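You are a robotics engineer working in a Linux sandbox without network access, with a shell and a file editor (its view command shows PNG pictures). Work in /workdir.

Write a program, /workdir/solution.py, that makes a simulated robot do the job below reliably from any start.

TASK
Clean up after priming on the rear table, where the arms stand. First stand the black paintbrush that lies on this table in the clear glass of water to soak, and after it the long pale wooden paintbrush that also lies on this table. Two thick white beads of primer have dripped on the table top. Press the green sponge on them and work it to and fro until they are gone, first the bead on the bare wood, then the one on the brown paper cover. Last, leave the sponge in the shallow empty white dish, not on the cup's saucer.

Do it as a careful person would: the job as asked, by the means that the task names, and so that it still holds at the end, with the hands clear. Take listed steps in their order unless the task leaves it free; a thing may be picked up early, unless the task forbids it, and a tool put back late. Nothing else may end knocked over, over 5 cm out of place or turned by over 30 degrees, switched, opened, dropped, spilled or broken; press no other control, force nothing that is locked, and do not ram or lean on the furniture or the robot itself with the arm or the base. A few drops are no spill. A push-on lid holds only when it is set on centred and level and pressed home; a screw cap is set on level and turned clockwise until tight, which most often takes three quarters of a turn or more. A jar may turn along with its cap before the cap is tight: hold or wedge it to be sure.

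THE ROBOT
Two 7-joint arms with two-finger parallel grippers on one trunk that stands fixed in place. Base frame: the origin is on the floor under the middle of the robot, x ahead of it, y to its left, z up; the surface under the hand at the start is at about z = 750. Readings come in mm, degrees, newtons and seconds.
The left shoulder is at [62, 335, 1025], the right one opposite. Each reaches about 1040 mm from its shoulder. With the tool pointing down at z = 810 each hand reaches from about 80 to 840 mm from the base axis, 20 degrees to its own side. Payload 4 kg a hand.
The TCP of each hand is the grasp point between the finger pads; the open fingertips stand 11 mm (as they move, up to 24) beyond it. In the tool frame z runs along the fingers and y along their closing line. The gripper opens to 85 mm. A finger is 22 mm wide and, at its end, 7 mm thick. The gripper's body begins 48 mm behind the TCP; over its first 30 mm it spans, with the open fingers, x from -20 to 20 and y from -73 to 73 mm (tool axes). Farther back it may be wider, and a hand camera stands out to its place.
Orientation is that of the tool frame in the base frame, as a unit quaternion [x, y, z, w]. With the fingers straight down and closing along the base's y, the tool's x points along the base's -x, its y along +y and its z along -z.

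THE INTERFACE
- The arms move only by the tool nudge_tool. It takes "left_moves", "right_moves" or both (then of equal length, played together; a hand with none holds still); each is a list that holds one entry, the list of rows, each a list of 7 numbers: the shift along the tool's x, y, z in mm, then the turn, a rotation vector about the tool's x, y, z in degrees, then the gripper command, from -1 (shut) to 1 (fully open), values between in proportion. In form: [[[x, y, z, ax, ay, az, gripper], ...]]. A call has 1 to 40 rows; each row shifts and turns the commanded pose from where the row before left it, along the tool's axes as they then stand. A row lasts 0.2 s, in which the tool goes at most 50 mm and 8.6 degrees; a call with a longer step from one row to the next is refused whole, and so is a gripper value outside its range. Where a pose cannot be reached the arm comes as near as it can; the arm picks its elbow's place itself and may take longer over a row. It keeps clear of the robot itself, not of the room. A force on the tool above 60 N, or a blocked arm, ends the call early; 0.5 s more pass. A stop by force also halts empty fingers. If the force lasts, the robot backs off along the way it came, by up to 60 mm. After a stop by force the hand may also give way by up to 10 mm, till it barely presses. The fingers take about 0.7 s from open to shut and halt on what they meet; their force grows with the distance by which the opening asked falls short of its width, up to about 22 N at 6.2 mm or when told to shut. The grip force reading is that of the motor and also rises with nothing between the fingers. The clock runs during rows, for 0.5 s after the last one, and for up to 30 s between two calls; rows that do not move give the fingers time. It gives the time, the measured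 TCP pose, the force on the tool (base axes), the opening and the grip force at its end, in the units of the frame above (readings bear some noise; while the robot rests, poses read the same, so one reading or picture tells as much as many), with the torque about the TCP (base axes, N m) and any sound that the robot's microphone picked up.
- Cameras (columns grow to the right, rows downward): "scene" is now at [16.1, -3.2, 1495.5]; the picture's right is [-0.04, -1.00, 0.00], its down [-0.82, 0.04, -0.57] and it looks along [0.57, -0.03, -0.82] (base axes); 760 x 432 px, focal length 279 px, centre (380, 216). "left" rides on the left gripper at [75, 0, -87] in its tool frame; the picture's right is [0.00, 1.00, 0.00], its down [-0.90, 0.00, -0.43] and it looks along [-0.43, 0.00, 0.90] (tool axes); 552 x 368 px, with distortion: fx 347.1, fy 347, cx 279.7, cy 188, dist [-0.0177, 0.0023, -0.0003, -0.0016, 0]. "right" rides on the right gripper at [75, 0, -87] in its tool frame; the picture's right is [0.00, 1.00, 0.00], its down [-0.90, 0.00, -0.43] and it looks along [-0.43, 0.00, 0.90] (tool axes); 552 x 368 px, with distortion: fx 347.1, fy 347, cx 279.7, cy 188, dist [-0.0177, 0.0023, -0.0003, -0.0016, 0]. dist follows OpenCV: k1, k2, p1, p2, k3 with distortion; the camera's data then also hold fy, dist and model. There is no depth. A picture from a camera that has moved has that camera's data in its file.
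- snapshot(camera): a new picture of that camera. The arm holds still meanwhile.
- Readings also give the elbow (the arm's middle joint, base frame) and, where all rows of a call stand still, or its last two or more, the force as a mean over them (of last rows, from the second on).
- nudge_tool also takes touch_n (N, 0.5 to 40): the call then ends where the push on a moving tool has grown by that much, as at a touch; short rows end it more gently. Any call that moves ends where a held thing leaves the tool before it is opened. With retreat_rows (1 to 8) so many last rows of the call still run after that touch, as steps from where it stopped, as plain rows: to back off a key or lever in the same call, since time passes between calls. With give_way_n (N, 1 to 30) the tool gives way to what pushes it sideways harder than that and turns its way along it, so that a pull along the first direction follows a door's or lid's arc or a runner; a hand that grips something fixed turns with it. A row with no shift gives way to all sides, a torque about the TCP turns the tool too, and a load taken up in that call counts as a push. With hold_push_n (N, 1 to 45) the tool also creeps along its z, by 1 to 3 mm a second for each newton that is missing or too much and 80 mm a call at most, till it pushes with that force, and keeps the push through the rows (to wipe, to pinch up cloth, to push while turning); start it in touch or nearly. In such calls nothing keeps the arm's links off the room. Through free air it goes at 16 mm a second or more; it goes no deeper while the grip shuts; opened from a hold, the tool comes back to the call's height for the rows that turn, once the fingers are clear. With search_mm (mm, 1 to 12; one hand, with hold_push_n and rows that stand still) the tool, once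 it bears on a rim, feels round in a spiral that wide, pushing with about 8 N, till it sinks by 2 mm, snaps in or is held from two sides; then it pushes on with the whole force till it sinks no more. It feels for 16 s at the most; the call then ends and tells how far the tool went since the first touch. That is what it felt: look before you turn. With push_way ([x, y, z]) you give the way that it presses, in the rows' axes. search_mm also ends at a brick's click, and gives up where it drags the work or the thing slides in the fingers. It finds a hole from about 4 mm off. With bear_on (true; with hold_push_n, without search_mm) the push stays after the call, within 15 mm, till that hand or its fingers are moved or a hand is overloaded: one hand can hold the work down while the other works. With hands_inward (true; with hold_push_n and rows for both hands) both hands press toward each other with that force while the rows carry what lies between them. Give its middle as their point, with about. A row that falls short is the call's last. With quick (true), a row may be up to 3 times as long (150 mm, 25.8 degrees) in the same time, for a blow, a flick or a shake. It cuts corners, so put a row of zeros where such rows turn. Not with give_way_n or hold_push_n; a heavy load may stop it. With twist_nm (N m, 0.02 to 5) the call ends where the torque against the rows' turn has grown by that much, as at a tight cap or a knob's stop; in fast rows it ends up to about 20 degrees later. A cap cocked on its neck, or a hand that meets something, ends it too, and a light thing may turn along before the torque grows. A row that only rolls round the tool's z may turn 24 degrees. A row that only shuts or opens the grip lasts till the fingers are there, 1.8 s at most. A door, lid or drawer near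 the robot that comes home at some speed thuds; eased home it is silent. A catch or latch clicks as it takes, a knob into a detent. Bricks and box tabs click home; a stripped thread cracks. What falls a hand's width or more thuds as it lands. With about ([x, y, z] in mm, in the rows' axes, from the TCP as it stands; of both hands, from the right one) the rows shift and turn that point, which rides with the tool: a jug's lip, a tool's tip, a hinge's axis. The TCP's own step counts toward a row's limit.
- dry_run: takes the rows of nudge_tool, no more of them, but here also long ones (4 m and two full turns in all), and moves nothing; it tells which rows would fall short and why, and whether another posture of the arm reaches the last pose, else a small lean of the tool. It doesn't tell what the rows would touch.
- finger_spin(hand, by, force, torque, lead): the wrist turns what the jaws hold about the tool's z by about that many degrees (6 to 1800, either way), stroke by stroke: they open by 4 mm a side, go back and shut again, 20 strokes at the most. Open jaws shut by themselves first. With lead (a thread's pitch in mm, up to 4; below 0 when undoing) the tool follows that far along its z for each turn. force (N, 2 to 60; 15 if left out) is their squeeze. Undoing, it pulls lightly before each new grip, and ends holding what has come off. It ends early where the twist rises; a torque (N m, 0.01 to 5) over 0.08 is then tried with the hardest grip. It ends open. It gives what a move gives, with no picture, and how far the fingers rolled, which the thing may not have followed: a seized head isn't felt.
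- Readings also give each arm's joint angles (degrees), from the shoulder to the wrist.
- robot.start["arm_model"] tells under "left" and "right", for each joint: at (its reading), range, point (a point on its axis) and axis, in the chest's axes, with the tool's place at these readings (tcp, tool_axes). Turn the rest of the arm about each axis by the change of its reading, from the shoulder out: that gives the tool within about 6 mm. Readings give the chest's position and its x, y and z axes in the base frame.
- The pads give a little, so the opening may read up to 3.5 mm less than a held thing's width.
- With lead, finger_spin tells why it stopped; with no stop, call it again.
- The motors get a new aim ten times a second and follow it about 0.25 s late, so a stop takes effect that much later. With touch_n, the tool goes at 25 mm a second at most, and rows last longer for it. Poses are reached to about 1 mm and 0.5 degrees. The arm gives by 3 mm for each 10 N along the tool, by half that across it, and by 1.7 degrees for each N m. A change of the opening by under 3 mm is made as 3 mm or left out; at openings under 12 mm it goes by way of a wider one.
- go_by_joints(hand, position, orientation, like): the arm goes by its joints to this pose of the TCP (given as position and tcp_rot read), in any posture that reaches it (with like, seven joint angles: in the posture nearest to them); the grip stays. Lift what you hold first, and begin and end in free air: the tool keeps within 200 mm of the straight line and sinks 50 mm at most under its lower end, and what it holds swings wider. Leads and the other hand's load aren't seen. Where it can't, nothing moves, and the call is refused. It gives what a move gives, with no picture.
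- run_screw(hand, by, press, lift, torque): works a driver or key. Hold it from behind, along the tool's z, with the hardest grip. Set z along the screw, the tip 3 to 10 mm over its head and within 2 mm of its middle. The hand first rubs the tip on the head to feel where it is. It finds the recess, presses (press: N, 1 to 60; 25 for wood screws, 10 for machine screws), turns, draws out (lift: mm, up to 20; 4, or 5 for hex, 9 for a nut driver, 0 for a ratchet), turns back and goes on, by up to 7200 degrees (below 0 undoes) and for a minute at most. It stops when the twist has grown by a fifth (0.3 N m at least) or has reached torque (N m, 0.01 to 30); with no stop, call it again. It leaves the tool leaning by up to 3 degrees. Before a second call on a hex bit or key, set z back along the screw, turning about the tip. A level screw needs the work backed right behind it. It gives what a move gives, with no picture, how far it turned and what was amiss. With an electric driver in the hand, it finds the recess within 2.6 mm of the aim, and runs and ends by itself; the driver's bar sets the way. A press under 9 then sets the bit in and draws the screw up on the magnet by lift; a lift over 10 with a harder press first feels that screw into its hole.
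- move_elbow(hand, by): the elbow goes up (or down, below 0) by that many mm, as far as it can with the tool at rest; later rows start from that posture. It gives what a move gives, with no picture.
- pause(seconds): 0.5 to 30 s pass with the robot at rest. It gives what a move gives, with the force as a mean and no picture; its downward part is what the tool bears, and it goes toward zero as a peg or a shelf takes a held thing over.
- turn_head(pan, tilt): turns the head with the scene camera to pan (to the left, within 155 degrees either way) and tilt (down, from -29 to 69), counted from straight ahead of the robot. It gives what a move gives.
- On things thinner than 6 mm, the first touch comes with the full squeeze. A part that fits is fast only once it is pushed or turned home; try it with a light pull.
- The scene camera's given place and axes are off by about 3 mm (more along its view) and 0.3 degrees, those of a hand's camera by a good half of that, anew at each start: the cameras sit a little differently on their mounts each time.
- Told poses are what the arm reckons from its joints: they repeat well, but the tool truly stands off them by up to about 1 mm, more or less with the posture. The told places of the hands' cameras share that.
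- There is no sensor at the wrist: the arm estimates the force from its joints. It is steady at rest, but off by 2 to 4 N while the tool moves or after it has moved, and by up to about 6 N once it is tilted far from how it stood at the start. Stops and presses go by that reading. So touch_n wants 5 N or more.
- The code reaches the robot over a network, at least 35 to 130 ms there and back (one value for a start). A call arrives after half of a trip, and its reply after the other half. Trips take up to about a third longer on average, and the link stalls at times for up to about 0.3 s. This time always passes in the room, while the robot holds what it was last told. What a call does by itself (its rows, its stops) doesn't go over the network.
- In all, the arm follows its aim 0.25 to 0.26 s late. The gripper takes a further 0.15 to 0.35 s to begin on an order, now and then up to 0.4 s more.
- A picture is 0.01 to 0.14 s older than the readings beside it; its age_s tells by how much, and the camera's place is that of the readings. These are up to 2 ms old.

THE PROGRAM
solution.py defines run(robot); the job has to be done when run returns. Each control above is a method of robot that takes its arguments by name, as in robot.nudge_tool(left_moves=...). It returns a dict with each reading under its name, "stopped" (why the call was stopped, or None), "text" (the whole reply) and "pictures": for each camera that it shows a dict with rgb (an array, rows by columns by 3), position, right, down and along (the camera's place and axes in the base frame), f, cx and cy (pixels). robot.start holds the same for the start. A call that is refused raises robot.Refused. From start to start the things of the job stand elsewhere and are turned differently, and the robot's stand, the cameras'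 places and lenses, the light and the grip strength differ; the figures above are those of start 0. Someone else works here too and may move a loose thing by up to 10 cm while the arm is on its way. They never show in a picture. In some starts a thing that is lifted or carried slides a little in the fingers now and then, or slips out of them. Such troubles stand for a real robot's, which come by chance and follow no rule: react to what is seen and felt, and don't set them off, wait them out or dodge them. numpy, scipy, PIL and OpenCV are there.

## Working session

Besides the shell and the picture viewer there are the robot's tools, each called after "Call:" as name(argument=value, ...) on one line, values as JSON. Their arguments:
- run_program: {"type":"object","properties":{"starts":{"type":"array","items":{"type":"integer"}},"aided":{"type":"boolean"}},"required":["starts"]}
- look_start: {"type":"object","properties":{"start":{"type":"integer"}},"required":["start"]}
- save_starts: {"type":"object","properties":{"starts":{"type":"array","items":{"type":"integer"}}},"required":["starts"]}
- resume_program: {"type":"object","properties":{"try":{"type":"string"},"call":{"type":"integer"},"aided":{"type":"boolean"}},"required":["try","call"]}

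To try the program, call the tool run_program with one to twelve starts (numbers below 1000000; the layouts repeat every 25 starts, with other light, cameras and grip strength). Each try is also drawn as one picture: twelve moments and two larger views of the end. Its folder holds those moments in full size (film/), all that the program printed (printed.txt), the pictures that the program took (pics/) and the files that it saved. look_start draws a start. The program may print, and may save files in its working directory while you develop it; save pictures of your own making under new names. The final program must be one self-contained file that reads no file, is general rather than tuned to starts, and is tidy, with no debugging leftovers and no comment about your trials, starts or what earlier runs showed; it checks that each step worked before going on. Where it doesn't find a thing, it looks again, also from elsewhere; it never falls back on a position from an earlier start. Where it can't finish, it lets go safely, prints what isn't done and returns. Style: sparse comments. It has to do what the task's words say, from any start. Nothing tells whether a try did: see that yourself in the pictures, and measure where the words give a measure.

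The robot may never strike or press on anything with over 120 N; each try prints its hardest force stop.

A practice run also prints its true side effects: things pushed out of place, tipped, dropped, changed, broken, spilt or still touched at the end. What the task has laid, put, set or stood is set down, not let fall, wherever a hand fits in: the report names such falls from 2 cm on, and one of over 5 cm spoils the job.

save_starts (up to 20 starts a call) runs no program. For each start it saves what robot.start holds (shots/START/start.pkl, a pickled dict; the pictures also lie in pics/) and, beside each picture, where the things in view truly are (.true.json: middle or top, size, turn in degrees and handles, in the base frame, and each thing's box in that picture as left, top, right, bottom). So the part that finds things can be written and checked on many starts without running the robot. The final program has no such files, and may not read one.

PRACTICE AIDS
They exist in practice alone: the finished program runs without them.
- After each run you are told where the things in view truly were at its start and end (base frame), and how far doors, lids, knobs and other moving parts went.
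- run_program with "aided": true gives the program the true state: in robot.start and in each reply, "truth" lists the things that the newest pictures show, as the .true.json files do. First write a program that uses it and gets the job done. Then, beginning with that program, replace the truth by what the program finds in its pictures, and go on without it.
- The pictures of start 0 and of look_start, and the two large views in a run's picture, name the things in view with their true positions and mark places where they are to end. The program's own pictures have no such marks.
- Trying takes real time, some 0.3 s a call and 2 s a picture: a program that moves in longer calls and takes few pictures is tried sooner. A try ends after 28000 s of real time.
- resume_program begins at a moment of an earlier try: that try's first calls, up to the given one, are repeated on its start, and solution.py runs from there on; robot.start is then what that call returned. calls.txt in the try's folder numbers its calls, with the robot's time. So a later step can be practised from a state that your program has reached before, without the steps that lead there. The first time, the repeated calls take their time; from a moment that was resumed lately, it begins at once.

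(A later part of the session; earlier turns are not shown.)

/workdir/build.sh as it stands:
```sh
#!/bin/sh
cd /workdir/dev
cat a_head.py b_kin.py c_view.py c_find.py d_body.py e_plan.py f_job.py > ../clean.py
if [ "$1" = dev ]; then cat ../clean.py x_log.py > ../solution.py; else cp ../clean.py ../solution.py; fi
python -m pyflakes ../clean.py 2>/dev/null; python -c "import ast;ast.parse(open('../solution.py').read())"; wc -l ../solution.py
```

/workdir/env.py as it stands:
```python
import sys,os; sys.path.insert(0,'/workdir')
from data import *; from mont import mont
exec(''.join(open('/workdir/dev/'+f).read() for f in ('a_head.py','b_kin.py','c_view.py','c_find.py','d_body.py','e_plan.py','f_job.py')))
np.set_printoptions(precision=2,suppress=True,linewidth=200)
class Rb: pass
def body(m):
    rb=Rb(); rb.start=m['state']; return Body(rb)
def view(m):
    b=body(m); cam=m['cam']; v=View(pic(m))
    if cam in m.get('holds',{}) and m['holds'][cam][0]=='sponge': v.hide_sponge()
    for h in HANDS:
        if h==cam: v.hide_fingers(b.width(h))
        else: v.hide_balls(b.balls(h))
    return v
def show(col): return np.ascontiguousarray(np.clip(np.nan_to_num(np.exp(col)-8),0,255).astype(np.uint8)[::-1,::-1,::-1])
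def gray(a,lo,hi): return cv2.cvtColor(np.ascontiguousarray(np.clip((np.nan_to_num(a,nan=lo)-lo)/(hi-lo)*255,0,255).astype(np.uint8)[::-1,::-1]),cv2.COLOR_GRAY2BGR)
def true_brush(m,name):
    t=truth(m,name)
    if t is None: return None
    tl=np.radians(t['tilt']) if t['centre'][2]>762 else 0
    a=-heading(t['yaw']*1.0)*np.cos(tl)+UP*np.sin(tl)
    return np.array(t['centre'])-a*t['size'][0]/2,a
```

```bash
cd /workdir; ./build.sh; awk 'length>120' clean.py; cp clean.py old/clean_v3.py; grep -nE "truth|pickle|open\(|imwrite|debug|start [0-9]|TODO" solution.py; grep -n "#" solution.py; cat dev/b_kin.py; sed -n 158,335p dev/c_find.py
```

```text
1506 ../solution.py
16:# Lengths are in mm, angles in degrees.
96:# ---------------------------------------------------------------- arm model and paths
227:# ---------------------------------------------------------------- pictures
290:# ---------------------------------------------------------------- finding things
292:# A brush's axis runs from its bristles to its handle; its outline is the half width along that axis.
355:        # The flat bristles may be seen edge on.
372:        # In the air the pale brush may be lighter or darker than what is behind it, but is of one colour.
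569:    # Red is left out: it may be at its limit in bright light.
604:# How each thing is found, the score that makes it sure, its half length and width, and the distance to look from.
623:# ---------------------------------------------------------------- moving
695:            # A path may begin closer than is allowed, if it gets no worse.
858:# ---------------------------------------------------------------- grasps and places
954:# ---------------------------------------------------------------- the job
956:# What a hand holds, and the tool's pose as it took it, from the spot of the table under the thing's middle.
982:    # ---- looking
1075:    # ---- taking and setting down
1140:    # ---- the brushes
1255:                    # Fingers that have narrowed so much are most likely near the thin end of the handle.
1321:            # A brush that has slid may have swung too, which does not show from the pads' edge.
1336:            # A shadow can pass for a faint brush, so one that was not let go in the glass has to show clearly.
1344:    # ---- the sponge
1400:            # After three rubs, a speck that stays is taken for a mark of the table.

# ---------------------------------------------------------------- arm model and paths

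def hand_balls(opening):
    """Balls (x, y, z, radius) that cover the hand, in the tool frame; the first four are the finger pads."""
    w, tip = opening / 2, finger_reach(opening)
    pads = [(0, s * (w + 3), z, 11) for z in (tip - 11, tip - 28) for s in (1, -1)]
    links = [(0, s * y, z, 20) for y, z in ((w + 12, tip - 50), (34 + 0.45 * w, -64)) for s in (1, -1)]
    body = [(0, 0, -72, 30), (0, 0, -105, 42), (0, 0, -150, 46), (0, 0, -205, 46), (0, 0, -260, 48)]
    cameras = [(78, 0, -98, 27), (52, 0, -125, 24), (52, 25, -165, 30), (52, -25, -165, 30)]
    return np.array(pads + links + body + cameras, float)


class Arm:
    """Kinematics of one arm, for many postures at once."""

    def __init__(self, start, hand):
        model = start["arm_model"][hand]
        axes, origin = np.array(start["chest axes"]), np.array(start["chest position"])
        self.side = SIDE[hand]
        self.at = np.array(model["at"])
        self.low, self.high = np.array(model["range"]).T
        self.points = np.array(model["point"]) @ axes + origin
        self.axes = unit(np.array(model["axis"]) @ axes)
        self.tcp = np.array(model["tcp"]) @ axes + origin
        x, _, z = np.array(model["tool_axes"]) @ axes
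        self.rot = frame(x, z)
        self.cross = np.array([np.cross(np.eye(3), w) for w in self.axes])
        self.shoulder = self.points[1]
        self.wrist_back = np.linalg.norm(self.points[5] - self.tcp)

    def forward(self, q):
        turn = np.radians(q - self.at)
        R = np.broadcast_to(np.eye(3), q.shape[:-1] + (3, 3))
        t = np.zeros(q.shape[:-1] + (3,))
        points, axes = [], []
        for i, K in enumerate(self.cross):
            points.append(R @ self.points[i] + t)
            axes.append(R @ self.axes[i])
            a = turn[..., i, None, None]
            R = R @ (np.eye(3) + np.sin(a) * K + (1 - np.cos(a)) * (K @ K))
            t = points[-1] - R @ self.points[i]
        return R @ self.tcp + t, R @ self.rot, np.stack(points, -2), np.stack(axes, -2)

    def solve(self, q, p, R, steps):
        """Damped least squares from q; spare motion lifts the elbow and eases joints off their ends."""
        for step in range(steps + 1):
            tcp, rot, points, axes = self.forward(q)
            error = np.concatenate([(p - tcp) / 300, 0.5 * np.cross(flip(rot), flip(R)).sum(-2)], -1)
            if step == steps:
                return q, 300 * np.linalg.norm(error, axis=-1)
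            J = flip(np.concatenate([np.cross(axes, tcp[:, None] - points) / 300, axes], -1))
            wish = np.zeros_like(q)
            if step == 0:
                wish[:, :3] = np.cross(axes[:, :3], points[:, 3:4] - points[:, :3]) @ [0, self.side * 4e-4, 1e-3]
                wish += 0.01 * (np.clip(self.low + 25 - q, 0, None) - np.clip(q - self.high + 25, 0, None))
            rest = (error - apply(J, wish))[..., None]
            move = wish + (flip(J) @ np.linalg.solve(J @ flip(J) + 1e-3 * np.eye(6), rest))[..., 0]
            move /= np.maximum(1, np.abs(move).max(-1, keepdims=True) / 0.35)
            q = np.clip(q + np.degrees(move), self.low + 3, self.high - 3)

    def track(self, q, P, R):
        """Postures along paths (path, step, ...), and each path's worst miss."""
        q = np.broadcast_to(q, (len(P), 7))
        postures, worst = [], np.zeros(len(P))
        for k in range(P.shape[1]):
            q, miss = self.solve(q, P[:, k], R[:, k], 4)
            postures.append(q)
            worst = np.maximum(worst, miss)
        return np.stack(postures, 1), worst

    def stretch(self, p, R):
        return np.linalg.norm(p - self.wrist_back * R[..., 2] - self.shoulder, axis=-1)

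    def strain(self, Q):
        """Cost of postures near a joint's end, of much joint travel, and of ending with the wrist bent backward."""
        room = np.minimum(Q - self.low, self.high - Q).min(1)
        tight = np.clip(1 - room / [30, 20, 30, 18, 35, 18, 40], 0, None)
        backward = np.clip((20 - Q[:, -1, 5]) / 60, 0, 1)
        return 4 * (tight ** 2).sum(-1) + np.abs(np.diff(Q, axis=1)).sum((1, 2)) / 400 + 2.5 * backward

    def balls(self, q, opening):
        """Centres and radii of balls that cover the hand and the arm."""
        tcp, rot, points, _ = self.forward(q)
        hand = hand_balls(opening)
        share = np.linspace(0, 1, 6)[:, None]
        links = [points[..., a:a + 1, :] * (1 - share) + points[..., b:b + 1, :] * share for a, b in ((3, 5), (1, 3))]
        centres = np.concatenate([tcp[..., None, :] + hand[:, :3] @ flip(rot)] + links, -2)
        return centres, np.concatenate([hand[:, 3], np.full(6, 52.0), np.full(6, 58.0)])


def sweep(p0, R0, p1, R1, steps, long_way=False, arch=0.0):
    """Poses after (p0, R0) up to (p1, R1): the tool's z swings the short way and the tool rolls either way round."""
    p0, p1 = np.broadcast_arrays(np.atleast_2d(p0), np.atleast_2d(p1))
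    R0, R1 = np.broadcast_to(R0, p0.shape + (3,)), np.broadcast_to(R1, p0.shape + (3,))
    z0, z1 = R0[..., 2], R1[..., 2]
    axis = unit(np.cross(z0, z1))
    swing = np.degrees(np.arccos(np.clip((z0 * z1).sum(-1), -1, 1)))
    left = flip(turned(axis, swing) @ R0) @ R1
    roll = np.degrees(np.arctan2(left[:, 1, 0], left[:, 0, 0]))
    roll = np.where(long_way, roll - np.copysign(360, roll), roll)
    t = np.arange(1, steps + 1) / steps
    P = p0[:, None] + t[:, None] * (p1 - p0)[:, None]
    P[..., 2] += np.reshape(arch, (-1, 1)) * np.sin(np.pi * t) ** 0.7
    return P, turned(axis[:, None], swing[:, None] * t) @ R0[:, None] @ turned(UP, roll[:, None] * t)


def joined(*legs):
    return tuple(np.concatenate(part, 1) for part in zip(*legs))


def gap_to_balls(centres, radii, balls):
    """Least gap between the last axis of given balls and other balls (x, y, z, radius)."""
    gap = np.full(centres.shape[:-1], 1e3)
    for ball in balls:
        gap = np.minimum(gap, np.linalg.norm(centres - ball[:3], axis=-1) - ball[3])
    return (gap - radii).min(-1)


def gap_to_post(centres, radii, middle, radius, top):
    out = np.linalg.norm(centres[..., :2] - middle[:2], axis=-1) - radius
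    over = centres[..., 2] - top
    gap = np.hypot(np.maximum(out, 0), np.maximum(over, 0)) + np.minimum(np.maximum(out, over), 0)
    return (gap - radii).min(-1)


def gap_to_lines(a, b, balls):
    way, offset = (b - a)[..., None, :], balls[:, :3] - a[..., None, :]
    share = np.clip((offset * way).sum(-1) / (way * way).sum(-1), 0.1, 1)
    return (np.linalg.norm(offset - share[..., None] * way, axis=-1) - balls[:, 3]).min(-1)

def find_brushes(brush, view, middle, half):
    points, colours = view.plan(at_height(middle, TABLE + 5.5), half, 2.0)
    cue = -brightness(colours) if brush.dark else whiteness(colours)
    cue = np.nan_to_num(cue - surround(cue, 21))
    cue = cv2.GaussianBlur(cue, (0, 0), 2) - 0.8 * np.maximum(cv2.GaussianBlur(cue, (0, 0), 9), 0)
    seeds = points[tuple(peaks(np.where(in_reach(points), cue, 0), 15, 60).T)]
    if not len(seeds):
        return []
    axes = heading(np.arange(0, 360, 2.0))
    scores = np.array([brush_score(view, brush, seed - 35 * axes, axes, unseen=0) for seed in seeds])
    finds = []
    for i in np.argsort(-scores.max(1))[:6]:
        axis = axes[np.argmax(scores[i])]
        rough = fit_lying(view, brush, seeds[i] + (brush.length / 2 - 35) * axis, axis, (20, 6, 3))
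        ahead, way = grid(np.arange(-120, 121, 4), (1, -1))
        middles, ways = rough.at + ahead[:, None] * rough.axis, way[:, None] * rough.axis
        k = np.argmax(brush_score(view, brush, middles - ways * brush.length / 2, ways))
        finds.append(fit_lying(view, brush, middles[k], ways[k], (6, 2, 1.5)))
    return finds


def find_rings(view, middle, half, radius, width, cue, count=3):
    """Circles of this radius about which cue(inside, on, outside) holds all round."""
    def scan(middle, half, step):
        pad = int((radius + 3 * width) / step) + 2
        points, colours = view.plan(middle, (int(half / step) + pad) * step, step)
        n = len(points) - 2 * pad
        total, seen = np.zeros((2, n, n))
        for way in heading(np.arange(0, 360, 10.0))[:, :2]:
            corners = [pad + np.round(way * r / step).astype(int) for r in (radius - width, radius, radius + width)]
            value = cue(*(colours[i:i + n, j:j + n] for i, j in corners))
            total += np.nan_to_num(np.clip(value, -0.3, 1))
            seen += np.isfinite(value)
        return points[pad:-pad, pad:-pad], total / (0.5 * np.maximum(seen, 18) + 18)

    points, score = scan(middle, half, 1.7)
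    finds = []
    for i, j in peaks(np.where(in_reach(points), score, 0), 21, count):
        near, fine = scan(points[i, j], 7, 0.5)
        share = np.maximum(fine - 0.93 * fine.max(), 0) + 1e-9
        finds.append(Find(fine.max(), np.average(near.reshape(-1, 3), 0, share.ravel()), heading(0.0)))
    return finds


def find_glasses(view, middle, half):
    def dark_rim(inside, on, outside):
        return np.tanh(np.minimum(brightness(inside - on), brightness(outside - on)) / 0.25)
    return find_rings(view, at_height(middle, GLASS_RIM - 1), half, GLASS_RADIUS, 4.0, dark_rim)


def find_dishes(view, middle, half):
    def white_edge(inside, _, outside):
        return np.tanh(whiteness(inside - outside) / 0.4)
    return find_rings(view, at_height(middle, DISH_RIM), half, DISH_RADIUS, 3.5, white_edge)


def find_rolls(view, middle, half):
    def white_top(core, paper, outside):
        return np.tanh(np.minimum(brightness(paper - core) / 0.6, (paper - outside)[..., 2] / 0.2))
    return find_rings(view, at_height(middle, ROLL_TOP), half, 36.0, 25.0, white_top)


def blobs(mask, points, least, most):
    step = points[1, 0, 0] - points[0, 0, 0]
    mask = cv2.morphologyEx(mask.astype(np.uint8), cv2.MORPH_OPEN, np.ones((3, 3)))
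    count, labels, stats, _ = cv2.connectedComponentsWithStats(mask)
    for i in range(1, count):
        if least < stats[i, 4] * step ** 2 < most and in_reach(points[labels == i].mean(0)):
            yield labels == i, stats[i, 4] * step ** 2


def ring_round(mask, inner, outer):
    distance = cv2.distanceTransform((~mask).astype(np.uint8), cv2.DIST_L2, 3)
    return (distance > inner) & (distance <= outer)


def find_sponges(view, middle, half, base=TABLE):
    """Green boxes; the outline seen is that of the top face together with the bottom face."""
    top = base + SPONGE_SIZE[2]
    points, colours = view.plan(at_height(middle, top), half, 1.0)
    ways, finds = heading(np.arange(0, 360, 10.0)), []
    shrink = (view.eye[2] - top) / (view.eye[2] - base - 2)
    for mask, _ in blobs(is_green(colours), points, 2200, 14000):
        extent = (points[mask] @ ways.T).max(0) + 0.5
        centre = points[mask].mean(0)

        def fit(x, y, turn):
            length, width = np.abs(heading(turn) @ ways.T), np.abs(heading(turn + 90) @ ways.T)
            face = np.stack([x, y], -1) @ ways[:, :2].T + 7
            face += (SPONGE_SIZE[0] / 2 - 7) * length + (SPONGE_SIZE[1] / 2 - 7) * width
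            foot = ways @ view.eye * (1 - shrink) + shrink * face
            return -np.abs(np.maximum(face, foot) - extent).mean(-1)

        misfit, (x, y, turn) = max((climb(fit, [*centre[:2], turn], (18, 18, 30), 6) for turn in (0, 60, 120)),
                                   key=lambda result: result[0])
        whole = np.isfinite(colours[ring_round(mask, 0, 4), 0]).mean()
        finds.append(Find(whole ** 2 / (1 - misfit / 4), np.array([x, y, base]), heading(turn)))
    return finds


def find_beads(view, middle, half):
    points, colours = view.plan(at_height(middle, TABLE + 1), half, 1.5)
    white = whiteness(colours)
    blue = colours[..., 2]
    mask = (white - surround(white, 91) > 0.14) & (blue - surround(blue, 91) > 0.2)
    finds = []
    for blob, area in blobs(mask, points, 700, 3800):
        ring = ring_round(blob, 3, 9)
        contrast = np.nanmedian(white[blob]) - white[ring]
        lighter = np.median(blue[blob]) - blue[ring]
        spread, axes = np.linalg.eigh(np.cov(points[blob][:, :2].T))
        solid = area / (4 * np.pi * np.sqrt(spread.prod()))
        score = ((contrast > 0.12) & (lighter > 0.2)).mean() * min(1, solid / 0.93) ** 4
        score *= np.exp(-np.log(area / 1900) ** 2) * min(1, 1.7 * np.sqrt(spread[0] / spread[1]))
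        finds.append(Find(score, at_height(points[blob].mean(0), TABLE), at_height(axes[:, 1], 0)))
    return finds


def white_marks(view, middle):
    """Points of the table round middle, which of them are whiter than the surface about them, and which are seen."""
    points, colours = view.plan(at_height(middle, TABLE), 110, 0.8)
    colours = cv2.GaussianBlur(colours, (0, 0), 1.0)
    # Red is left out: it may be at its limit in bright light.
    white, blue = colours[..., 2] - colours[..., 1], colours[..., 2]
    thick = (white - surround(white, 161) > 0.17) & (blue - surround(blue, 161) > -0.25)
    faint = (white - surround(white, 41) > 0.085) & (blue - surround(blue, 41) > 0.15)
    speck = np.minimum(white - surround(white, 15), blue - surround(blue, 15)) > 0.07
    seen = ~ring_round(np.isnan(white) | (np.nan_to_num(np.nanmedian(blue) - blue) > 1.0), -1, 4)
    return points, (thick | faint | speck) & seen, seen


def off_plain(view, points):
    """Where the surface differs in hue from that about it: film, tape and the table's edge."""
    colours = cv2.GaussianBlur(view.sample(points), (0, 0), 1.5)
    white = colours[..., 2] - colours[..., 1]
    return np.abs(white - surround(white, 161)) > 0.08


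def yellowness(view, middle):
    """Of the table round a point; bare wood has more of it than brown paper."""
    ring = view.sample(middle + np.array([38, 46, 54])[:, None, None] * heading(np.arange(0, 360, 10)))
    yellow = (ring[..., 1] - ring[..., 2])[np.isfinite(ring[..., 0])]
    return np.median(yellow) if len(yellow) else np.nan


def clutter(view, points):
    """Roughly, how much lies on the table at each point: 0 where it is bare, up to 1, as beyond its edges."""
    places, colours = view.plan(np.array([600, -100, TABLE]), 750, 3.0)
    light = brightness(colours)
    busy = np.nan_to_num((np.nanmedian(light[150:300, 170:380]) - light) / 0.25 - 1.4, nan=0.3)
    for cue, size, scale in ((whiteness(colours), 15, 0.12), (whiteness(colours), 91, 0.25), (light, 15, 0.3)):
        busy = np.maximum(busy, np.nan_to_num(np.abs(cue - surround(cue, size)) / scale - 0.4))
    busy = np.minimum(3 * cv2.GaussianBlur(np.clip(busy, 0, 1), (0, 0), 3), 1)
    index = np.clip(np.round((points - places[0, 0])[..., :2] / 3).astype(int), 0, len(busy) - 1)
    return busy[index[..., 0], index[..., 1]]


# How each thing is found, the score that makes it sure, its half length and width, and the distance to look from.
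Thing = namedtuple("Thing", "name find sure half distance")
GLASS = Thing("glass", find_glasses, 0.45, (45, 45), 380)
DISH = Thing("dish", find_dishes, 0.5, (58, 58), 360)
SPONGE = Thing("sponge", find_sponges, 0.35, (55, 42), 300)
BEAD = Thing("bead of primer", find_beads, 0.7, (45, 45), 290)
LYING = {brush.name: Thing(brush.name, partial(find_brushes, brush), 0.62, (brush.length / 2 + 12, 20), 320)
         for brush in (BLACK, PALE)}


def strongest(finds):
    return max(finds, key=lambda find: find.score, default=Find(0.0, np.zeros(3), heading(0.0)))


def extremes(thing, find):
    ahead, aside = thing.half[0] * find.axis, thing.half[1] * np.cross(UP, find.axis)
    return find.at + np.array([0 * ahead, ahead, -ahead, aside, -aside])
```

Call:
run_program(starts=[87,88,89,90,91,92,93,94,95,96,97,98])

```text
start 87: the program ran to its end; ended at 365 s after 176 calls; force stops 0; side effects: none; picture: runs/028_start87/film.png
truly, at the start (base frame, mm): flat paintbrush middle [516.0, 266.0, 755.0], turned -4.0 degrees; brush water glass middle [707.0, 363.0, 796.0], turned 68.0 degrees; bristle paintbrush middle [548.0, -306.0, 756.0], turned 72.0 degrees; sponge middle [541.0, -100.0, 766.0]; drip dish middle [385.0, -431.0, 758.0], turned 150.0 degrees; plastic wrapping film middle [508.0, 80.0, 754.0], its own corners [[670.0, 26.0, 758.0], [592.0, 229.0, 754.0], [354.0, 124.0, 762.0], [425.0, -29.0, 782.0]], 90% lying open; glass pebble middle [369.0, -61.0, 753.0], turned 90.0 degrees
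truly, at the end (base frame, mm): flat paintbrush middle [719.0, 330.0, 849.0], turned 108.0 degrees; brush water glass middle [707.0, 363.0, 796.0], turned 68.0 degrees; bristle paintbrush middle [689.0, 412.0, 876.0], turned -79.0 degrees; sponge middle [385.0, -430.0, 779.0]; drip dish middle [385.0, -431.0, 758.0], turned 150.0 degrees
truly, parts that move: glasses case lid turns from 0 (shut) to 95 (open) degrees: -0 at the start, -0 to -0 on the way, -0 at the end; easel prop leg turns from 0 (shut) to 43 (open) degrees: 42.7 at the start, 42.7 to 42.7 on the way, 42.7 at the end
Done: find the two beads
Done: stand the black brush in the glass
Done: stand the pale brush in the glass
Done: wipe the bead off the wood
Done: wipe the bead off the paper
Done: leave the sponge in the dish
Done: check the brushes and clear the hands

start 88: the program ran to its end; ended at 394 s after 184 calls; force stops 0; side effects: none; picture: runs/028_start88/film.png
truly, at the start (base frame, mm): flat paintbrush middle [821.0, 321.0, 755.0], turned -38.0 degrees; brush water glass middle [661.0, 344.0, 796.0], turned -26.0 degrees; bristle paintbrush middle [676.0, -356.0, 756.0], turned 35.0 degrees; sponge middle [376.0, -189.0, 766.0]; drip dish middle [476.0, -494.0, 758.0], turned 73.0 degrees; plastic wrapping film middle [558.0, 80.0, 754.0], its own corners [[720.0, 26.0, 758.0], [642.0, 229.0, 754.0], [404.0, 124.0, 762.0], [475.0, -29.0, 782.0]], 90% lying open
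truly, at the end (base frame, mm): flat paintbrush middle [652.0, 378.0, 849.0], turned -74.0 degrees; brush water glass middle [661.0, 344.0, 796.0], turned -26.0 degrees; bristle paintbrush middle [680.0, 297.0, 875.0], turned 122.0 degrees; sponge middle [477.0, -492.0, 779.0]; drip dish middle [476.0, -494.0, 758.0], turned 73.0 degrees
truly, parts that move: glasses case lid turns from 0 (shut) to 95 (open) degrees: -0 at the start, -0 to -0 on the way, -0 at the end; easel prop leg turns from 0 (shut) to 43 (open) degrees: 42.7 at the start, 42.7 to 42.7 on the way, 42.7 at the end
Done: find the two beads
Done: stand the black brush in the glass
Done: stand the pale brush in the glass
Done: wipe the bead off the wood
Done: wipe the bead off the paper
Done: leave the sponge in the dish
Done: check the brushes and clear the hands

start 89: the program ran to its end; ended at 355 s after 174 calls; force stops 0; side effects: none; picture: runs/028_start89/film.png
truly, at the start (base frame, mm): flat paintbrush middle [682.0, 292.0, 755.0], turned 176.0 degrees; brush water glass middle [438.0, 301.0, 796.0], turned 104.0 degrees; bristle paintbrush middle [515.0, -347.0, 756.0], turned -171.0 degrees; sponge middle [487.0, -182.0, 766.0]; drip dish middle [381.0, -517.0, 758.0], turned 31.0 degrees; plastic wrapping film middle [508.0, 30.0, 754.0], its own corners [[670.0, -24.0, 758.0], [592.0, 180.0, 754.0], [354.0, 74.0, 762.0], [425.0, -79.0, 782.0]], 90% lying open
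truly, at the end (base frame, mm): flat paintbrush middle [447.0, 335.0, 849.0], turned -109.0 degrees; brush water glass middle [438.0, 301.0, 796.0], turned 104.0 degrees; bristle paintbrush middle [464.0, 346.0, 876.0], turned -108.0 degrees; sponge middle [379.0, -516.0, 779.0]; drip dish middle [381.0, -517.0, 758.0], turned 31.0 degrees
truly, parts that move: glasses case lid turns from 0 (shut) to 95 (open) degrees: -0 at the start, -0 to -0 on the way, -0 at the end; easel prop leg turns from 0 (shut) to 43 (open) degrees: 42.7 at the start, 42.7 to 42.7 on the way, 42.7 at the end
Done: find the two beads
Done: stand the black brush in the glass
Done: stand the pale brush in the glass
Done: wipe the bead off the wood
Done: wipe the bead off the paper
Done: leave the sponge in the dish
Done: check the brushes and clear the hands

start 90: the program ran to its end; ended at 394 s after 186 calls; force stops 0; side effects: none; picture: runs/028_start90/film.png
truly, at the start (base frame, mm): flat paintbrush middle [836.0, 16.0, 755.0], turned 21.0 degrees; brush water glass middle [558.0, 353.0, 796.0], turned -12.0 degrees; bristle paintbrush middle [594.0, -194.0, 756.0], turned 87.0 degrees; sponge middle [489.0, -64.0, 766.0]; drip dish middle [332.0, -477.0, 758.0], turned -94.0 degrees; plastic wrapping film middle [508.0, 130.0, 754.0], its own corners [[670.0, 76.0, 758.0], [592.0, 280.0, 754.0], [354.0, 174.0, 762.0], [425.0, 21.0, 782.0]], 90% lying open; glass pebble middle [369.0, -11.0, 753.0], turned 90.0 degrees; coffee cup middle [648.0, -483.0, 783.0], turned -55.0 degrees; saucer middle [641.0, -473.0, 760.0], turned 90.0 degrees
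truly, at the end (base frame, mm): flat paintbrush middle [552.0, 319.0, 849.0], turned 78.0 degrees; brush water glass middle [558.0, 353.0, 796.0], turned -12.0 degrees; bristle paintbrush middle [568.0, 403.0, 875.0], turned -112.0 degrees; sponge middle [331.0, -481.0, 777.0]; drip dish middle [332.0, -477.0, 758.0], turned -94.0 degrees
truly, parts that move: easel prop leg turns from 0 (shut) to 43 (open) degrees: 42.7 at the start, 42.7 to 42.7 on the way, 42.7 at the end; glasses case lid turns from 0 (shut) to 95 (open) degrees: -0 at the start, -0 to -0 on the way, -0 at the end
Done: find the two beads
Done: stand the black brush in the glass
Done: stand the pale brush in the glass
Done: wipe the bead off the wood
Done: wipe the bead off the paper
Done: leave the sponge in the dish
Done: check the brushes and clear the hands

start 91: the program ran to its end; ended at 368 s after 178 calls; force stops 0; side effects: none; picture: runs/028_start91/film.png
truly, at the start (base frame, mm): flat paintbrush middle [551.0, -112.0, 755.0], turned 177.0 degrees; brush water glass middle [435.0, 258.0, 796.0], turned -25.0 degrees; bristle paintbrush middle [464.0, -301.0, 756.0], turned 87.0 degrees; sponge middle [383.0, -146.0, 766.0]; drip dish middle [313.0, -286.0, 758.0], turned 120.0 degrees; plastic wrapping film middle [458.0, 30.0, 754.0], its own corners [[620.0, -24.0, 758.0], [542.0, 179.0, 754.0], [304.0, 74.0, 762.0], [375.0, -79.0, 782.0]], 90% lying open
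truly, at the end (base frame, mm): flat paintbrush middle [426.0, 292.0, 849.0], turned -71.0 degrees; brush water glass middle [435.0, 258.0, 796.0], turned -25.0 degrees; bristle paintbrush middle [477.0, 229.0, 875.0], turned 154.0 degrees; sponge middle [313.0, -289.0, 779.0]; drip dish middle [312.0, -287.0, 758.0], turned 120.0 degrees
truly, parts that move: glasses case lid turns from 0 (shut) to 95 (open) degrees: -0 at the start, -0 to -0 on the way, -0 at the end; easel prop leg turns from 0 (shut) to 43 (open) degrees: 42.7 at the start, 42.7 to 42.7 on the way, 42.7 at the end
Done: find the two beads
Done: stand the black brush in the glass
Done: stand the pale brush in the glass
Done: wipe the bead off the wood
Done: wipe the bead off the paper
Done: leave the sponge in the dish
Done: check the brushes and clear the hands

start 92: the program ran to its end; ended at 357 s after 173 calls; force stops 0; side effects: none; picture: runs/028_start92/film.png
truly, at the start (base frame, mm): flat paintbrush middle [748.0, 360.0, 755.0], turned 30.0 degrees; brush water glass middle [571.0, 351.0, 796.0], turned 159.0 degrees; bristle paintbrush middle [562.0, -231.0, 756.0], turned 90.0 degrees; sponge middle [491.0, -101.0, 766.0]; drip dish middle [467.0, -546.0, 758.0], turned 92.0 degrees
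truly, at the end (base frame, mm): flat paintbrush middle [580.0, 317.0, 849.0], turned 100.0 degrees; brush water glass middle [571.0, 351.0, 796.0], turned 159.0 degrees; bristle paintbrush middle [585.0, 401.0, 875.0], turned -114.0 degrees; sponge middle [467.0, -545.0, 779.0]; drip dish middle [467.0, -546.0, 758.0], turned 92.0 degrees
truly, parts that move: glasses case lid turns from 0 (shut) to 95 (open) degrees: -0 at the start, -0 to -0 on the way, -0 at the end; easel prop leg turns from 0 (shut) to 43 (open) degrees: 42.7 at the start, 42.7 to 42.7 on the way, 42.7 at the end
Done: find the two beads
Done: stand the black brush in the glass
Done: stand the pale brush in the glass
Done: wipe the bead off the wood
Done: wipe the bead off the paper
Done: leave the sponge in the dish
Done: check the brushes and clear the hands

start 93: the program ran to its end; ended at 483 s after 236 calls; force stops 0; side effects: none; picture: runs/028_start93/film.png
truly, at the start (base frame, mm): flat paintbrush middle [816.0, -53.0, 755.0], turned 68.0 degrees; brush water glass middle [681.0, 281.0, 796.0], turned 30.0 degrees; bristle paintbrush middle [531.0, -425.0, 756.0], turned 2.0 degrees; sponge middle [474.0, -340.0, 766.0]; drip dish middle [389.0, -551.0, 758.0], turned -20.0 degrees; glass pebble middle [326.0, -165.0, 753.0], turned -110.0 degrees; glass pebble middle [348.0, -119.0, 753.0], turned -150.0 degrees; plastic wrapping film middle [558.0, -20.0, 754.0], its own corners [[720.0, -74.0, 758.0], [642.0, 130.0, 754.0], [404.0, 24.0, 762.0], [475.0, -129.0, 782.0]], 90% lying open
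truly, at the end (base frame, mm): flat paintbrush middle [683.0, 246.0, 850.0], turned 90.0 degrees; brush water glass middle [681.0, 281.0, 796.0], turned 30.0 degrees; bristle paintbrush middle [695.0, 331.0, 875.0], turned -115.0 degrees; sponge middle [393.0, -552.0, 779.0]; drip dish middle [389.0, -551.0, 758.0], turned -20.0 degrees
truly, parts that move: easel prop leg turns from 0 (shut) to 43 (open) degrees: 42.7 at the start, 42.7 to 42.7 on the way, 42.7 at the end; glasses case lid turns from 0 (shut) to 95 (open) degrees: -0 at the start, -0 to -0 on the way, -0 at the end
Done: find the two beads
Trouble: what was held slipped out of the fingers
Trouble: what was held slipped out of the fingers
Done: stand the black brush in the glass
Done: stand the pale brush in the glass
Done: wipe the bead off the wood
Done: wipe the bead off the paper
Done: leave the sponge in the dish
Done: check the brushes and clear the hands

start 94: the program ran to its end; ended at 434 s after 214 calls; force stops 0; side effects: none; picture: runs/028_start94/film.png
truly, at the start (base frame, mm): flat paintbrush middle [815.0, -148.0, 755.0], turned -98.0 degrees; brush water glass middle [512.0, 283.0, 796.0], turned 174.0 degrees; bristle paintbrush middle [567.0, -445.0, 756.0], turned 90.0 degrees; sponge middle [487.0, -200.0, 766.0]; drip dish middle [461.0, -464.0, 758.0], turned -112.0 degrees; plastic wrapping film middle [558.0, -20.0, 754.0], its own corners [[720.0, -74.0, 758.0], [642.0, 129.0, 754.0], [404.0, 24.0, 762.0], [475.0, -129.0, 782.0]], 90% lying open
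truly, at the end (base frame, mm): flat paintbrush middle [495.0, 314.0, 849.0], turned -61.0 degrees; brush water glass middle [512.0, 283.0, 796.0], turned 174.0 degrees; bristle paintbrush middle [551.0, 251.0, 876.0], turned 152.0 degrees; sponge middle [462.0, -468.0, 778.0]; drip dish middle [461.0, -464.0, 758.0], turned -112.0 degrees
truly, parts that move: easel prop leg turns from 0 (shut) to 43 (open) degrees: 42.7 at the start, 42.7 to 42.7 on the way, 42.7 at the end; glasses case lid turns from 0 (shut) to 95 (open) degrees: -0 at the start, -0 to -0 on the way, -0 at the end
Done: find the two beads
Trouble: the black brush found no way into the glass
Trouble while letting go: no place was found to lay the black brush down
Done: stand the black brush in the glass
Done: stand the pale brush in the glass
Done: wipe the bead off the wood
Done: wipe the bead off the paper
Done: leave the sponge in the dish
Done: check the brushes and clear the hands

start 95: the program ran to its end; ended at 385 s after 183 calls; force stops 0; side effects: none; picture: runs/028_start95/film.png
truly, at the start (base frame, mm): flat paintbrush middle [802.0, -121.0, 755.0], turned -160.0 degrees; brush water glass middle [612.0, 298.0, 796.0], turned 107.0 degrees; bristle paintbrush middle [577.0, -299.0, 756.0], turned -91.0 degrees; sponge middle [445.0, -363.0, 766.0]; drip dish middle [378.0, -574.0, 758.0], turned 29.0 degrees; plastic wrapping film middle [508.0, 30.0, 754.0], its own corners [[670.0, -24.0, 758.0], [592.0, 180.0, 754.0], [354.0, 74.0, 762.0], [425.0, -79.0, 782.0]], 90% lying open
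truly, at the end (base frame, mm): flat paintbrush middle [613.0, 333.0, 849.0], turned -90.0 degrees; brush water glass middle [612.0, 298.0, 796.0], turned 107.0 degrees; bristle paintbrush middle [634.0, 253.0, 875.0], turned 126.0 degrees; sponge middle [379.0, -576.0, 779.0]; drip dish middle [378.0, -574.0, 758.0], turned 29.0 degrees
truly, parts that move: easel prop leg turns from 0 (shut) to 43 (open) degrees: 42.7 at the start, 42.7 to 42.7 on the way, 42.7 at the end; glasses case lid turns from 0 (shut) to 95 (open) degrees: -0 at the start, -0 to -0 on the way, -0 at the end
Done: find the two beads
Done: stand the black brush in the glass
Done: stand the pale brush in the glass
Done: wipe the bead off the wood
Done: wipe the bead off the paper
Done: leave the sponge in the dish
Done: check the brushes and clear the hands

start 96: the program ran to its end; ended at 353 s after 177 calls; force stops 0; side effects: none; picture: runs/028_start96/film.png
truly, at the start (base frame, mm): flat paintbrush middle [722.0, 11.0, 755.0], turned -131.0 degrees; brush water glass middle [408.0, 246.0, 796.0], turned 76.0 degrees; bristle paintbrush middle [485.0, -512.0, 756.0], turned 94.0 degrees; sponge middle [280.0, -303.0, 766.0]; drip dish middle [339.0, -478.0, 758.0], turned -144.0 degrees; coffee cup middle [598.0, -583.0, 783.0], turned -55.0 degrees; plastic wrapping film middle [458.0, 30.0, 754.0], its own corners [[620.0, -24.0, 758.0], [542.0, 180.0, 754.0], [304.0, 74.0, 762.0], [375.0, -79.0, 782.0]], 90% lying open; saucer middle [591.0, -573.0, 760.0], turned 90.0 degrees; kitchen roll middle [819.0, -361.0, 862.0], turned 90.0 degrees
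truly, at the end (base frame, mm): flat paintbrush middle [418.0, 280.0, 849.0], turned -112.0 degrees; brush water glass middle [408.0, 246.0, 796.0], turned 76.0 degrees; bristle paintbrush middle [435.0, 290.0, 876.0], turned -110.0 degrees; sponge middle [343.0, -473.0, 777.0]; drip dish middle [339.0, -478.0, 758.0], turned -144.0 degrees
truly, parts that move: easel prop leg turns from 0 (shut) to 43 (open) degrees: 42.7 at the start, 42.7 to 42.7 on the way, 42.7 at the end; glasses case lid turns from 0 (shut) to 95 (open) degrees: -0 at the start, -0 to -0 on the way, -0 at the end
Done: find the two beads
Done: stand the black brush in the glass
Done: stand the pale brush in the glass
Done: wipe the bead off the wood
Done: wipe the bead off the paper
Done: leave the sponge in the dish
Done: check the brushes and clear the hands

start 97: the program ran to its end; ended at 355 s after 167 calls; force stops 0; side effects: none; picture: runs/028_start97/film.png
truly, at the start (base frame, mm): flat paintbrush middle [751.0, 224.0, 755.0], turned -174.0 degrees; brush water glass middle [611.0, 321.0, 796.0], turned 103.0 degrees; bristle paintbrush middle [673.0, -378.0, 756.0], turned -171.0 degrees; sponge middle [346.0, -355.0, 766.0]; drip dish middle [500.0, -586.0, 758.0], turned 30.0 degrees; plastic wrapping film middle [558.0, 30.0, 754.0], its own corners [[720.0, -24.0, 758.0], [642.0, 180.0, 754.0], [404.0, 74.0, 762.0], [475.0, -79.0, 782.0]], 90% lying open; glass pebble middle [326.0, -115.0, 753.0], turned -110.0 degrees
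truly, at the end (base frame, mm): flat paintbrush middle [631.0, 350.0, 849.0], turned -120.0 degrees; brush water glass middle [611.0, 321.0, 796.0], turned 103.0 degrees; bristle paintbrush middle [629.0, 370.0, 876.0], turned -122.0 degrees; sponge middle [498.0, -588.0, 779.0]; drip dish middle [500.0, -586.0, 758.0], turned 30.0 degrees
truly, parts that move: glasses case lid turns from 0 (shut) to 95 (open) degrees: -0 at the start, -0 to -0 on the way, -0 at the end; easel prop leg turns from 0 (shut) to 43 (open) degrees: 42.7 at the start, 42.7 to 42.7 on the way, 42.7 at the end
Done: find the two beads
Done: stand the black brush in the glass
Done: stand the pale brush in the glass
Done: wipe the bead off the wood
Done: wipe the bead off the paper
Done: leave the sponge in the dish
Done: check the brushes and clear the hands

start 98: the program ran to its end; ended at 366 s after 182 calls; force stops 0; side effects: none; picture: runs/028_start98/film.png
truly, at the start (base frame, mm): flat paintbrush middle [698.0, 224.0, 755.0], turned -17.0 degrees; brush water glass middle [384.0, 212.0, 796.0], turned -82.0 degrees; bristle paintbrush middle [538.0, -149.0, 756.0], turned 2.0 degrees; sponge middle [284.0, -295.0, 766.0]; drip dish middle [311.0, -505.0, 758.0], turned -14.0 degrees; plastic wrapping film middle [458.0, -20.0, 754.0], its own corners [[620.0, -74.0, 758.0], [542.0, 130.0, 754.0], [304.0, 24.0, 762.0], [375.0, -129.0, 782.0]], 90% lying open; pencil sketch middle [770.0, 90.0, 750.0], its own corners [[889.0, 56.0, 750.0], [747.0, 211.0, 750.0], [651.0, 123.0, 750.0], [793.0, -32.0, 750.0]], 100% lying open
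truly, at the end (base frame, mm): flat paintbrush middle [375.0, 246.0, 849.0], turned -76.0 degrees; brush water glass middle [384.0, 212.0, 796.0], turned -82.0 degrees; bristle paintbrush middle [383.0, 263.0, 878.0], turned -72.0 degrees; sponge middle [311.0, -504.0, 779.0]; drip dish middle [311.0, -505.0, 758.0], turned -14.0 degrees
truly, parts that move: easel prop leg turns from 0 (shut) to 43 (open) degrees: 42.7 at the start, 42.7 to 42.7 on the way, 42.7 at the end; glasses case lid turns from 0 (shut) to 95 (open) degrees: -0 at the start, -0 to -0 on the way, -0 at the end
Done: find the two beads
Done: stand the black brush in the glass
Done: stand the pale brush in the glass
Done: wipe the bead off the wood
Done: wipe the bead off the paper
Done: leave the sponge in the dish
Done: check the brushes and clear the hands
```

```bash
cd /workdir; python verify.py 'runs/028*'; sed -n 18,100p runs/028_start93/calls.txt | tr '\n' ';'; echo; sed -n 18,90p runs/028_start94/calls.txt | tr '\n' ';'; ls runs/028_start94/pics | grep png | tr '\n' ' '; echo;  ls runs/028_start93/pics | grep png | tr '\n' ' '
```

```text
18 43.6 s dry_run;19 47.3 s nudge_tool;20 47.4 s snapshot;21 48.0 s dry_run;22 50.8 s nudge_tool;23 50.9 s snapshot;24 51.4 s dry_run;25 56.6 s nudge_tool;26 57.8 s dry_run;27 63.3 s nudge_tool;28 63.4 s snapshot;29 65.2 s nudge_tool;30 66.7 s nudge_tool;31 69.7 s nudge_tool;32 71.3 s nudge_tool;33 71.5 s dry_run;34 76.0 s nudge_tool;35 76.1 s snapshot;36 76.2 s dry_run;37 80.8 s nudge_tool;38 84.2 s go_by_joints;39 86.1 s nudge_tool;40 87.7 s pause;41 89.4 s nudge_tool;42 91.5 s nudge_tool;43 91.7 s dry_run;44 97.0 s nudge_tool;45 98.0 s turn_head;46 98.1 s snapshot;47 99.2 s dry_run;48 103.0 s nudge_tool;49 103.0 s snapshot;50 103.4 s dry_run;51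 105.2 s nudge_tool;52 105.3 s snapshot;53 106.2 s dry_run;54 109.5 s nudge_tool;55 109.6 s snapshot;56 110.2 s dry_run;57 115.2 s nudge_tool;58 116.9 s dry_run;59 122.4 s nudge_tool;60 122.5 s snapshot;61 124.3 s nudge_tool;62 125.8 s nudge_tool;63 128.9 s nudge_tool;64 130.5 s nudge_tool;65 130.6 s dry_run;66 135.2 s nudge_tool;67 135.3 s snapshot;68 135.4 s dry_run;69 140.1 s nudge_tool;70 142.5 s nudge_tool;71 142.9 s dry_run;72 145.7 s nudge_tool;73 147.2 s pause;74 149.0 s nudge_tool;75 151.0 s nudge_tool;76 151.1 s dry_run;77 156.6 s nudge_tool;78 157.6 s turn_head;79 157.7 s snapshot;80 158.8 s dry_run;81 162.9 s nudge_tool;82 162.9 s snapshot;83 163.2 s dry_run;84 165.2 s nudge_tool;85 165.2 s snapshot;86 166.1 s dry_run;87 169.2 s nudge_tool;88 169.3 s snapshot;89 171.4 s dry_run;90 175.5 s nudge_tool;91 175.5 s snapshot;92 177.6 s nudge_tool;93 179.2 s nudge_tool;94 182.3 s nudge_tool;95 183.9 s nudge_tool;96 184.1 s dry_run;97 191.6 s nudge_tool;98 191.6 s snapshot;99 191.9 s dry_run;100 198.6 s nudge_tool;
18 38.7 s dry_run;19 41.9 s nudge_tool;20 41.9 s snapshot;21 42.6 s dry_run;22 45.7 s nudge_tool;23 45.9 s dry_run;24 50.4 s nudge_tool;25 50.5 s snapshot;26 52.2 s dry_run;27 55.2 s nudge_tool;28 55.2 s snapshot;29 57.2 s nudge_tool;30 58.9 s nudge_tool;31 62.0 s nudge_tool;32 63.7 s nudge_tool;33 63.9 s dry_run;34 68.2 s nudge_tool;35 68.3 s snapshot;36 68.4 s dry_run;37 73.0 s nudge_tool;38 75.2 s nudge_tool;39 78.0 s pause;40 79.5 s nudge_tool;41 81.7 s pause;42 83.2 s nudge_tool;43 83.5 s dry_run;44 86.8 s nudge_tool;45 93.5 s nudge_tool;46 95.1 s nudge_tool;47 97.2 s nudge_tool;48 97.3 s dry_run;49 101.8 s nudge_tool;50 102.9 s turn_head;51 102.9 s snapshot;52 105.2 s dry_run;53 108.6 s nudge_tool;54 108.6 s snapshot;55 108.9 s dry_run;56 111.9 s nudge_tool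;57 111.9 s snapshot;58 112.9 s dry_run;59 116.4 s nudge_tool;60 120.2 s go_by_joints;61 120.4 s dry_run;62 124.3 s nudge_tool;63 124.4 s snapshot;64 126.5 s dry_run;65 128.5 s nudge_tool;66 128.5 s snapshot;67 130.3 s nudge_tool;68 131.7 s nudge_tool;69 134.9 s nudge_tool;70 136.6 s nudge_tool;71 136.8 s dry_run;72 141.5 s nudge_tool;73 141.5 s snapshot;74 141.6 s dry_run;75 146.9 s nudge_tool;76 149.1 s nudge_tool;77 149.8 s dry_run;78 153.3 s nudge_tool;79 155.2 s nudge_tool;80 155.7 s dry_run;81 159.8 s nudge_tool;82 159.9 s snapshot;83 166.5 s nudge_tool;84 166.5 s snapshot;85 168.4 s nudge_tool;86 170.3 s nudge_tool;87 170.4 s dry_run;88 173.2 s nudge_tool;89 173.3 s dry_run;90 179.6 s nudge_tool;000_left.png 000_right.png 000_scene.png 009_scene.png 013_left.png 019_right.png 025_left.png 031_right.png 035_right.png 044_left.png 065_scene.png 069_left.png 072_left.png 080_right.png 083_right.png 092_left.png 103_left.png 105_left.png 116_left.png 119_left.png 125_right.png 129_right.png 137_left.png 147_left.png 150_left.png 161_left.png 164_left.png 169_scene.png 172_right.png 175_right.png 179_right.png 182_right.png 193_right.png 205_right.png 216_right.png 227_right.png 230_right.png 233_right.png 241_right.png 246_left.png 249_left.png 
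000_left.png 000_right.png 000_scene.png 010_scene.png 014_left.png 020_right.png 026_left.png 030_left.png 037_right.png 046_left.png 060_scene.png 063_left.png 067_left.png 071_left.png 077_right.png 086_left.png 100_scene.png 103_left.png 106_left.png 110_left.png 114_left.png 122_right.png 133_right.png 135_right.png 145_left.png 149_left.png 154_right.png 158_right.png 166_left.png 176_left.png 178_left.png 190_left.png 193_left.png 197_scene.png 200_right.png 203_right.png 206_right.png 210_right.png 221_right.png 224_right.png 235_right.png 238_right.png 249_right.png 253_right.png 256_right.png 263_right.png 270_left.png 273_left.png 
```

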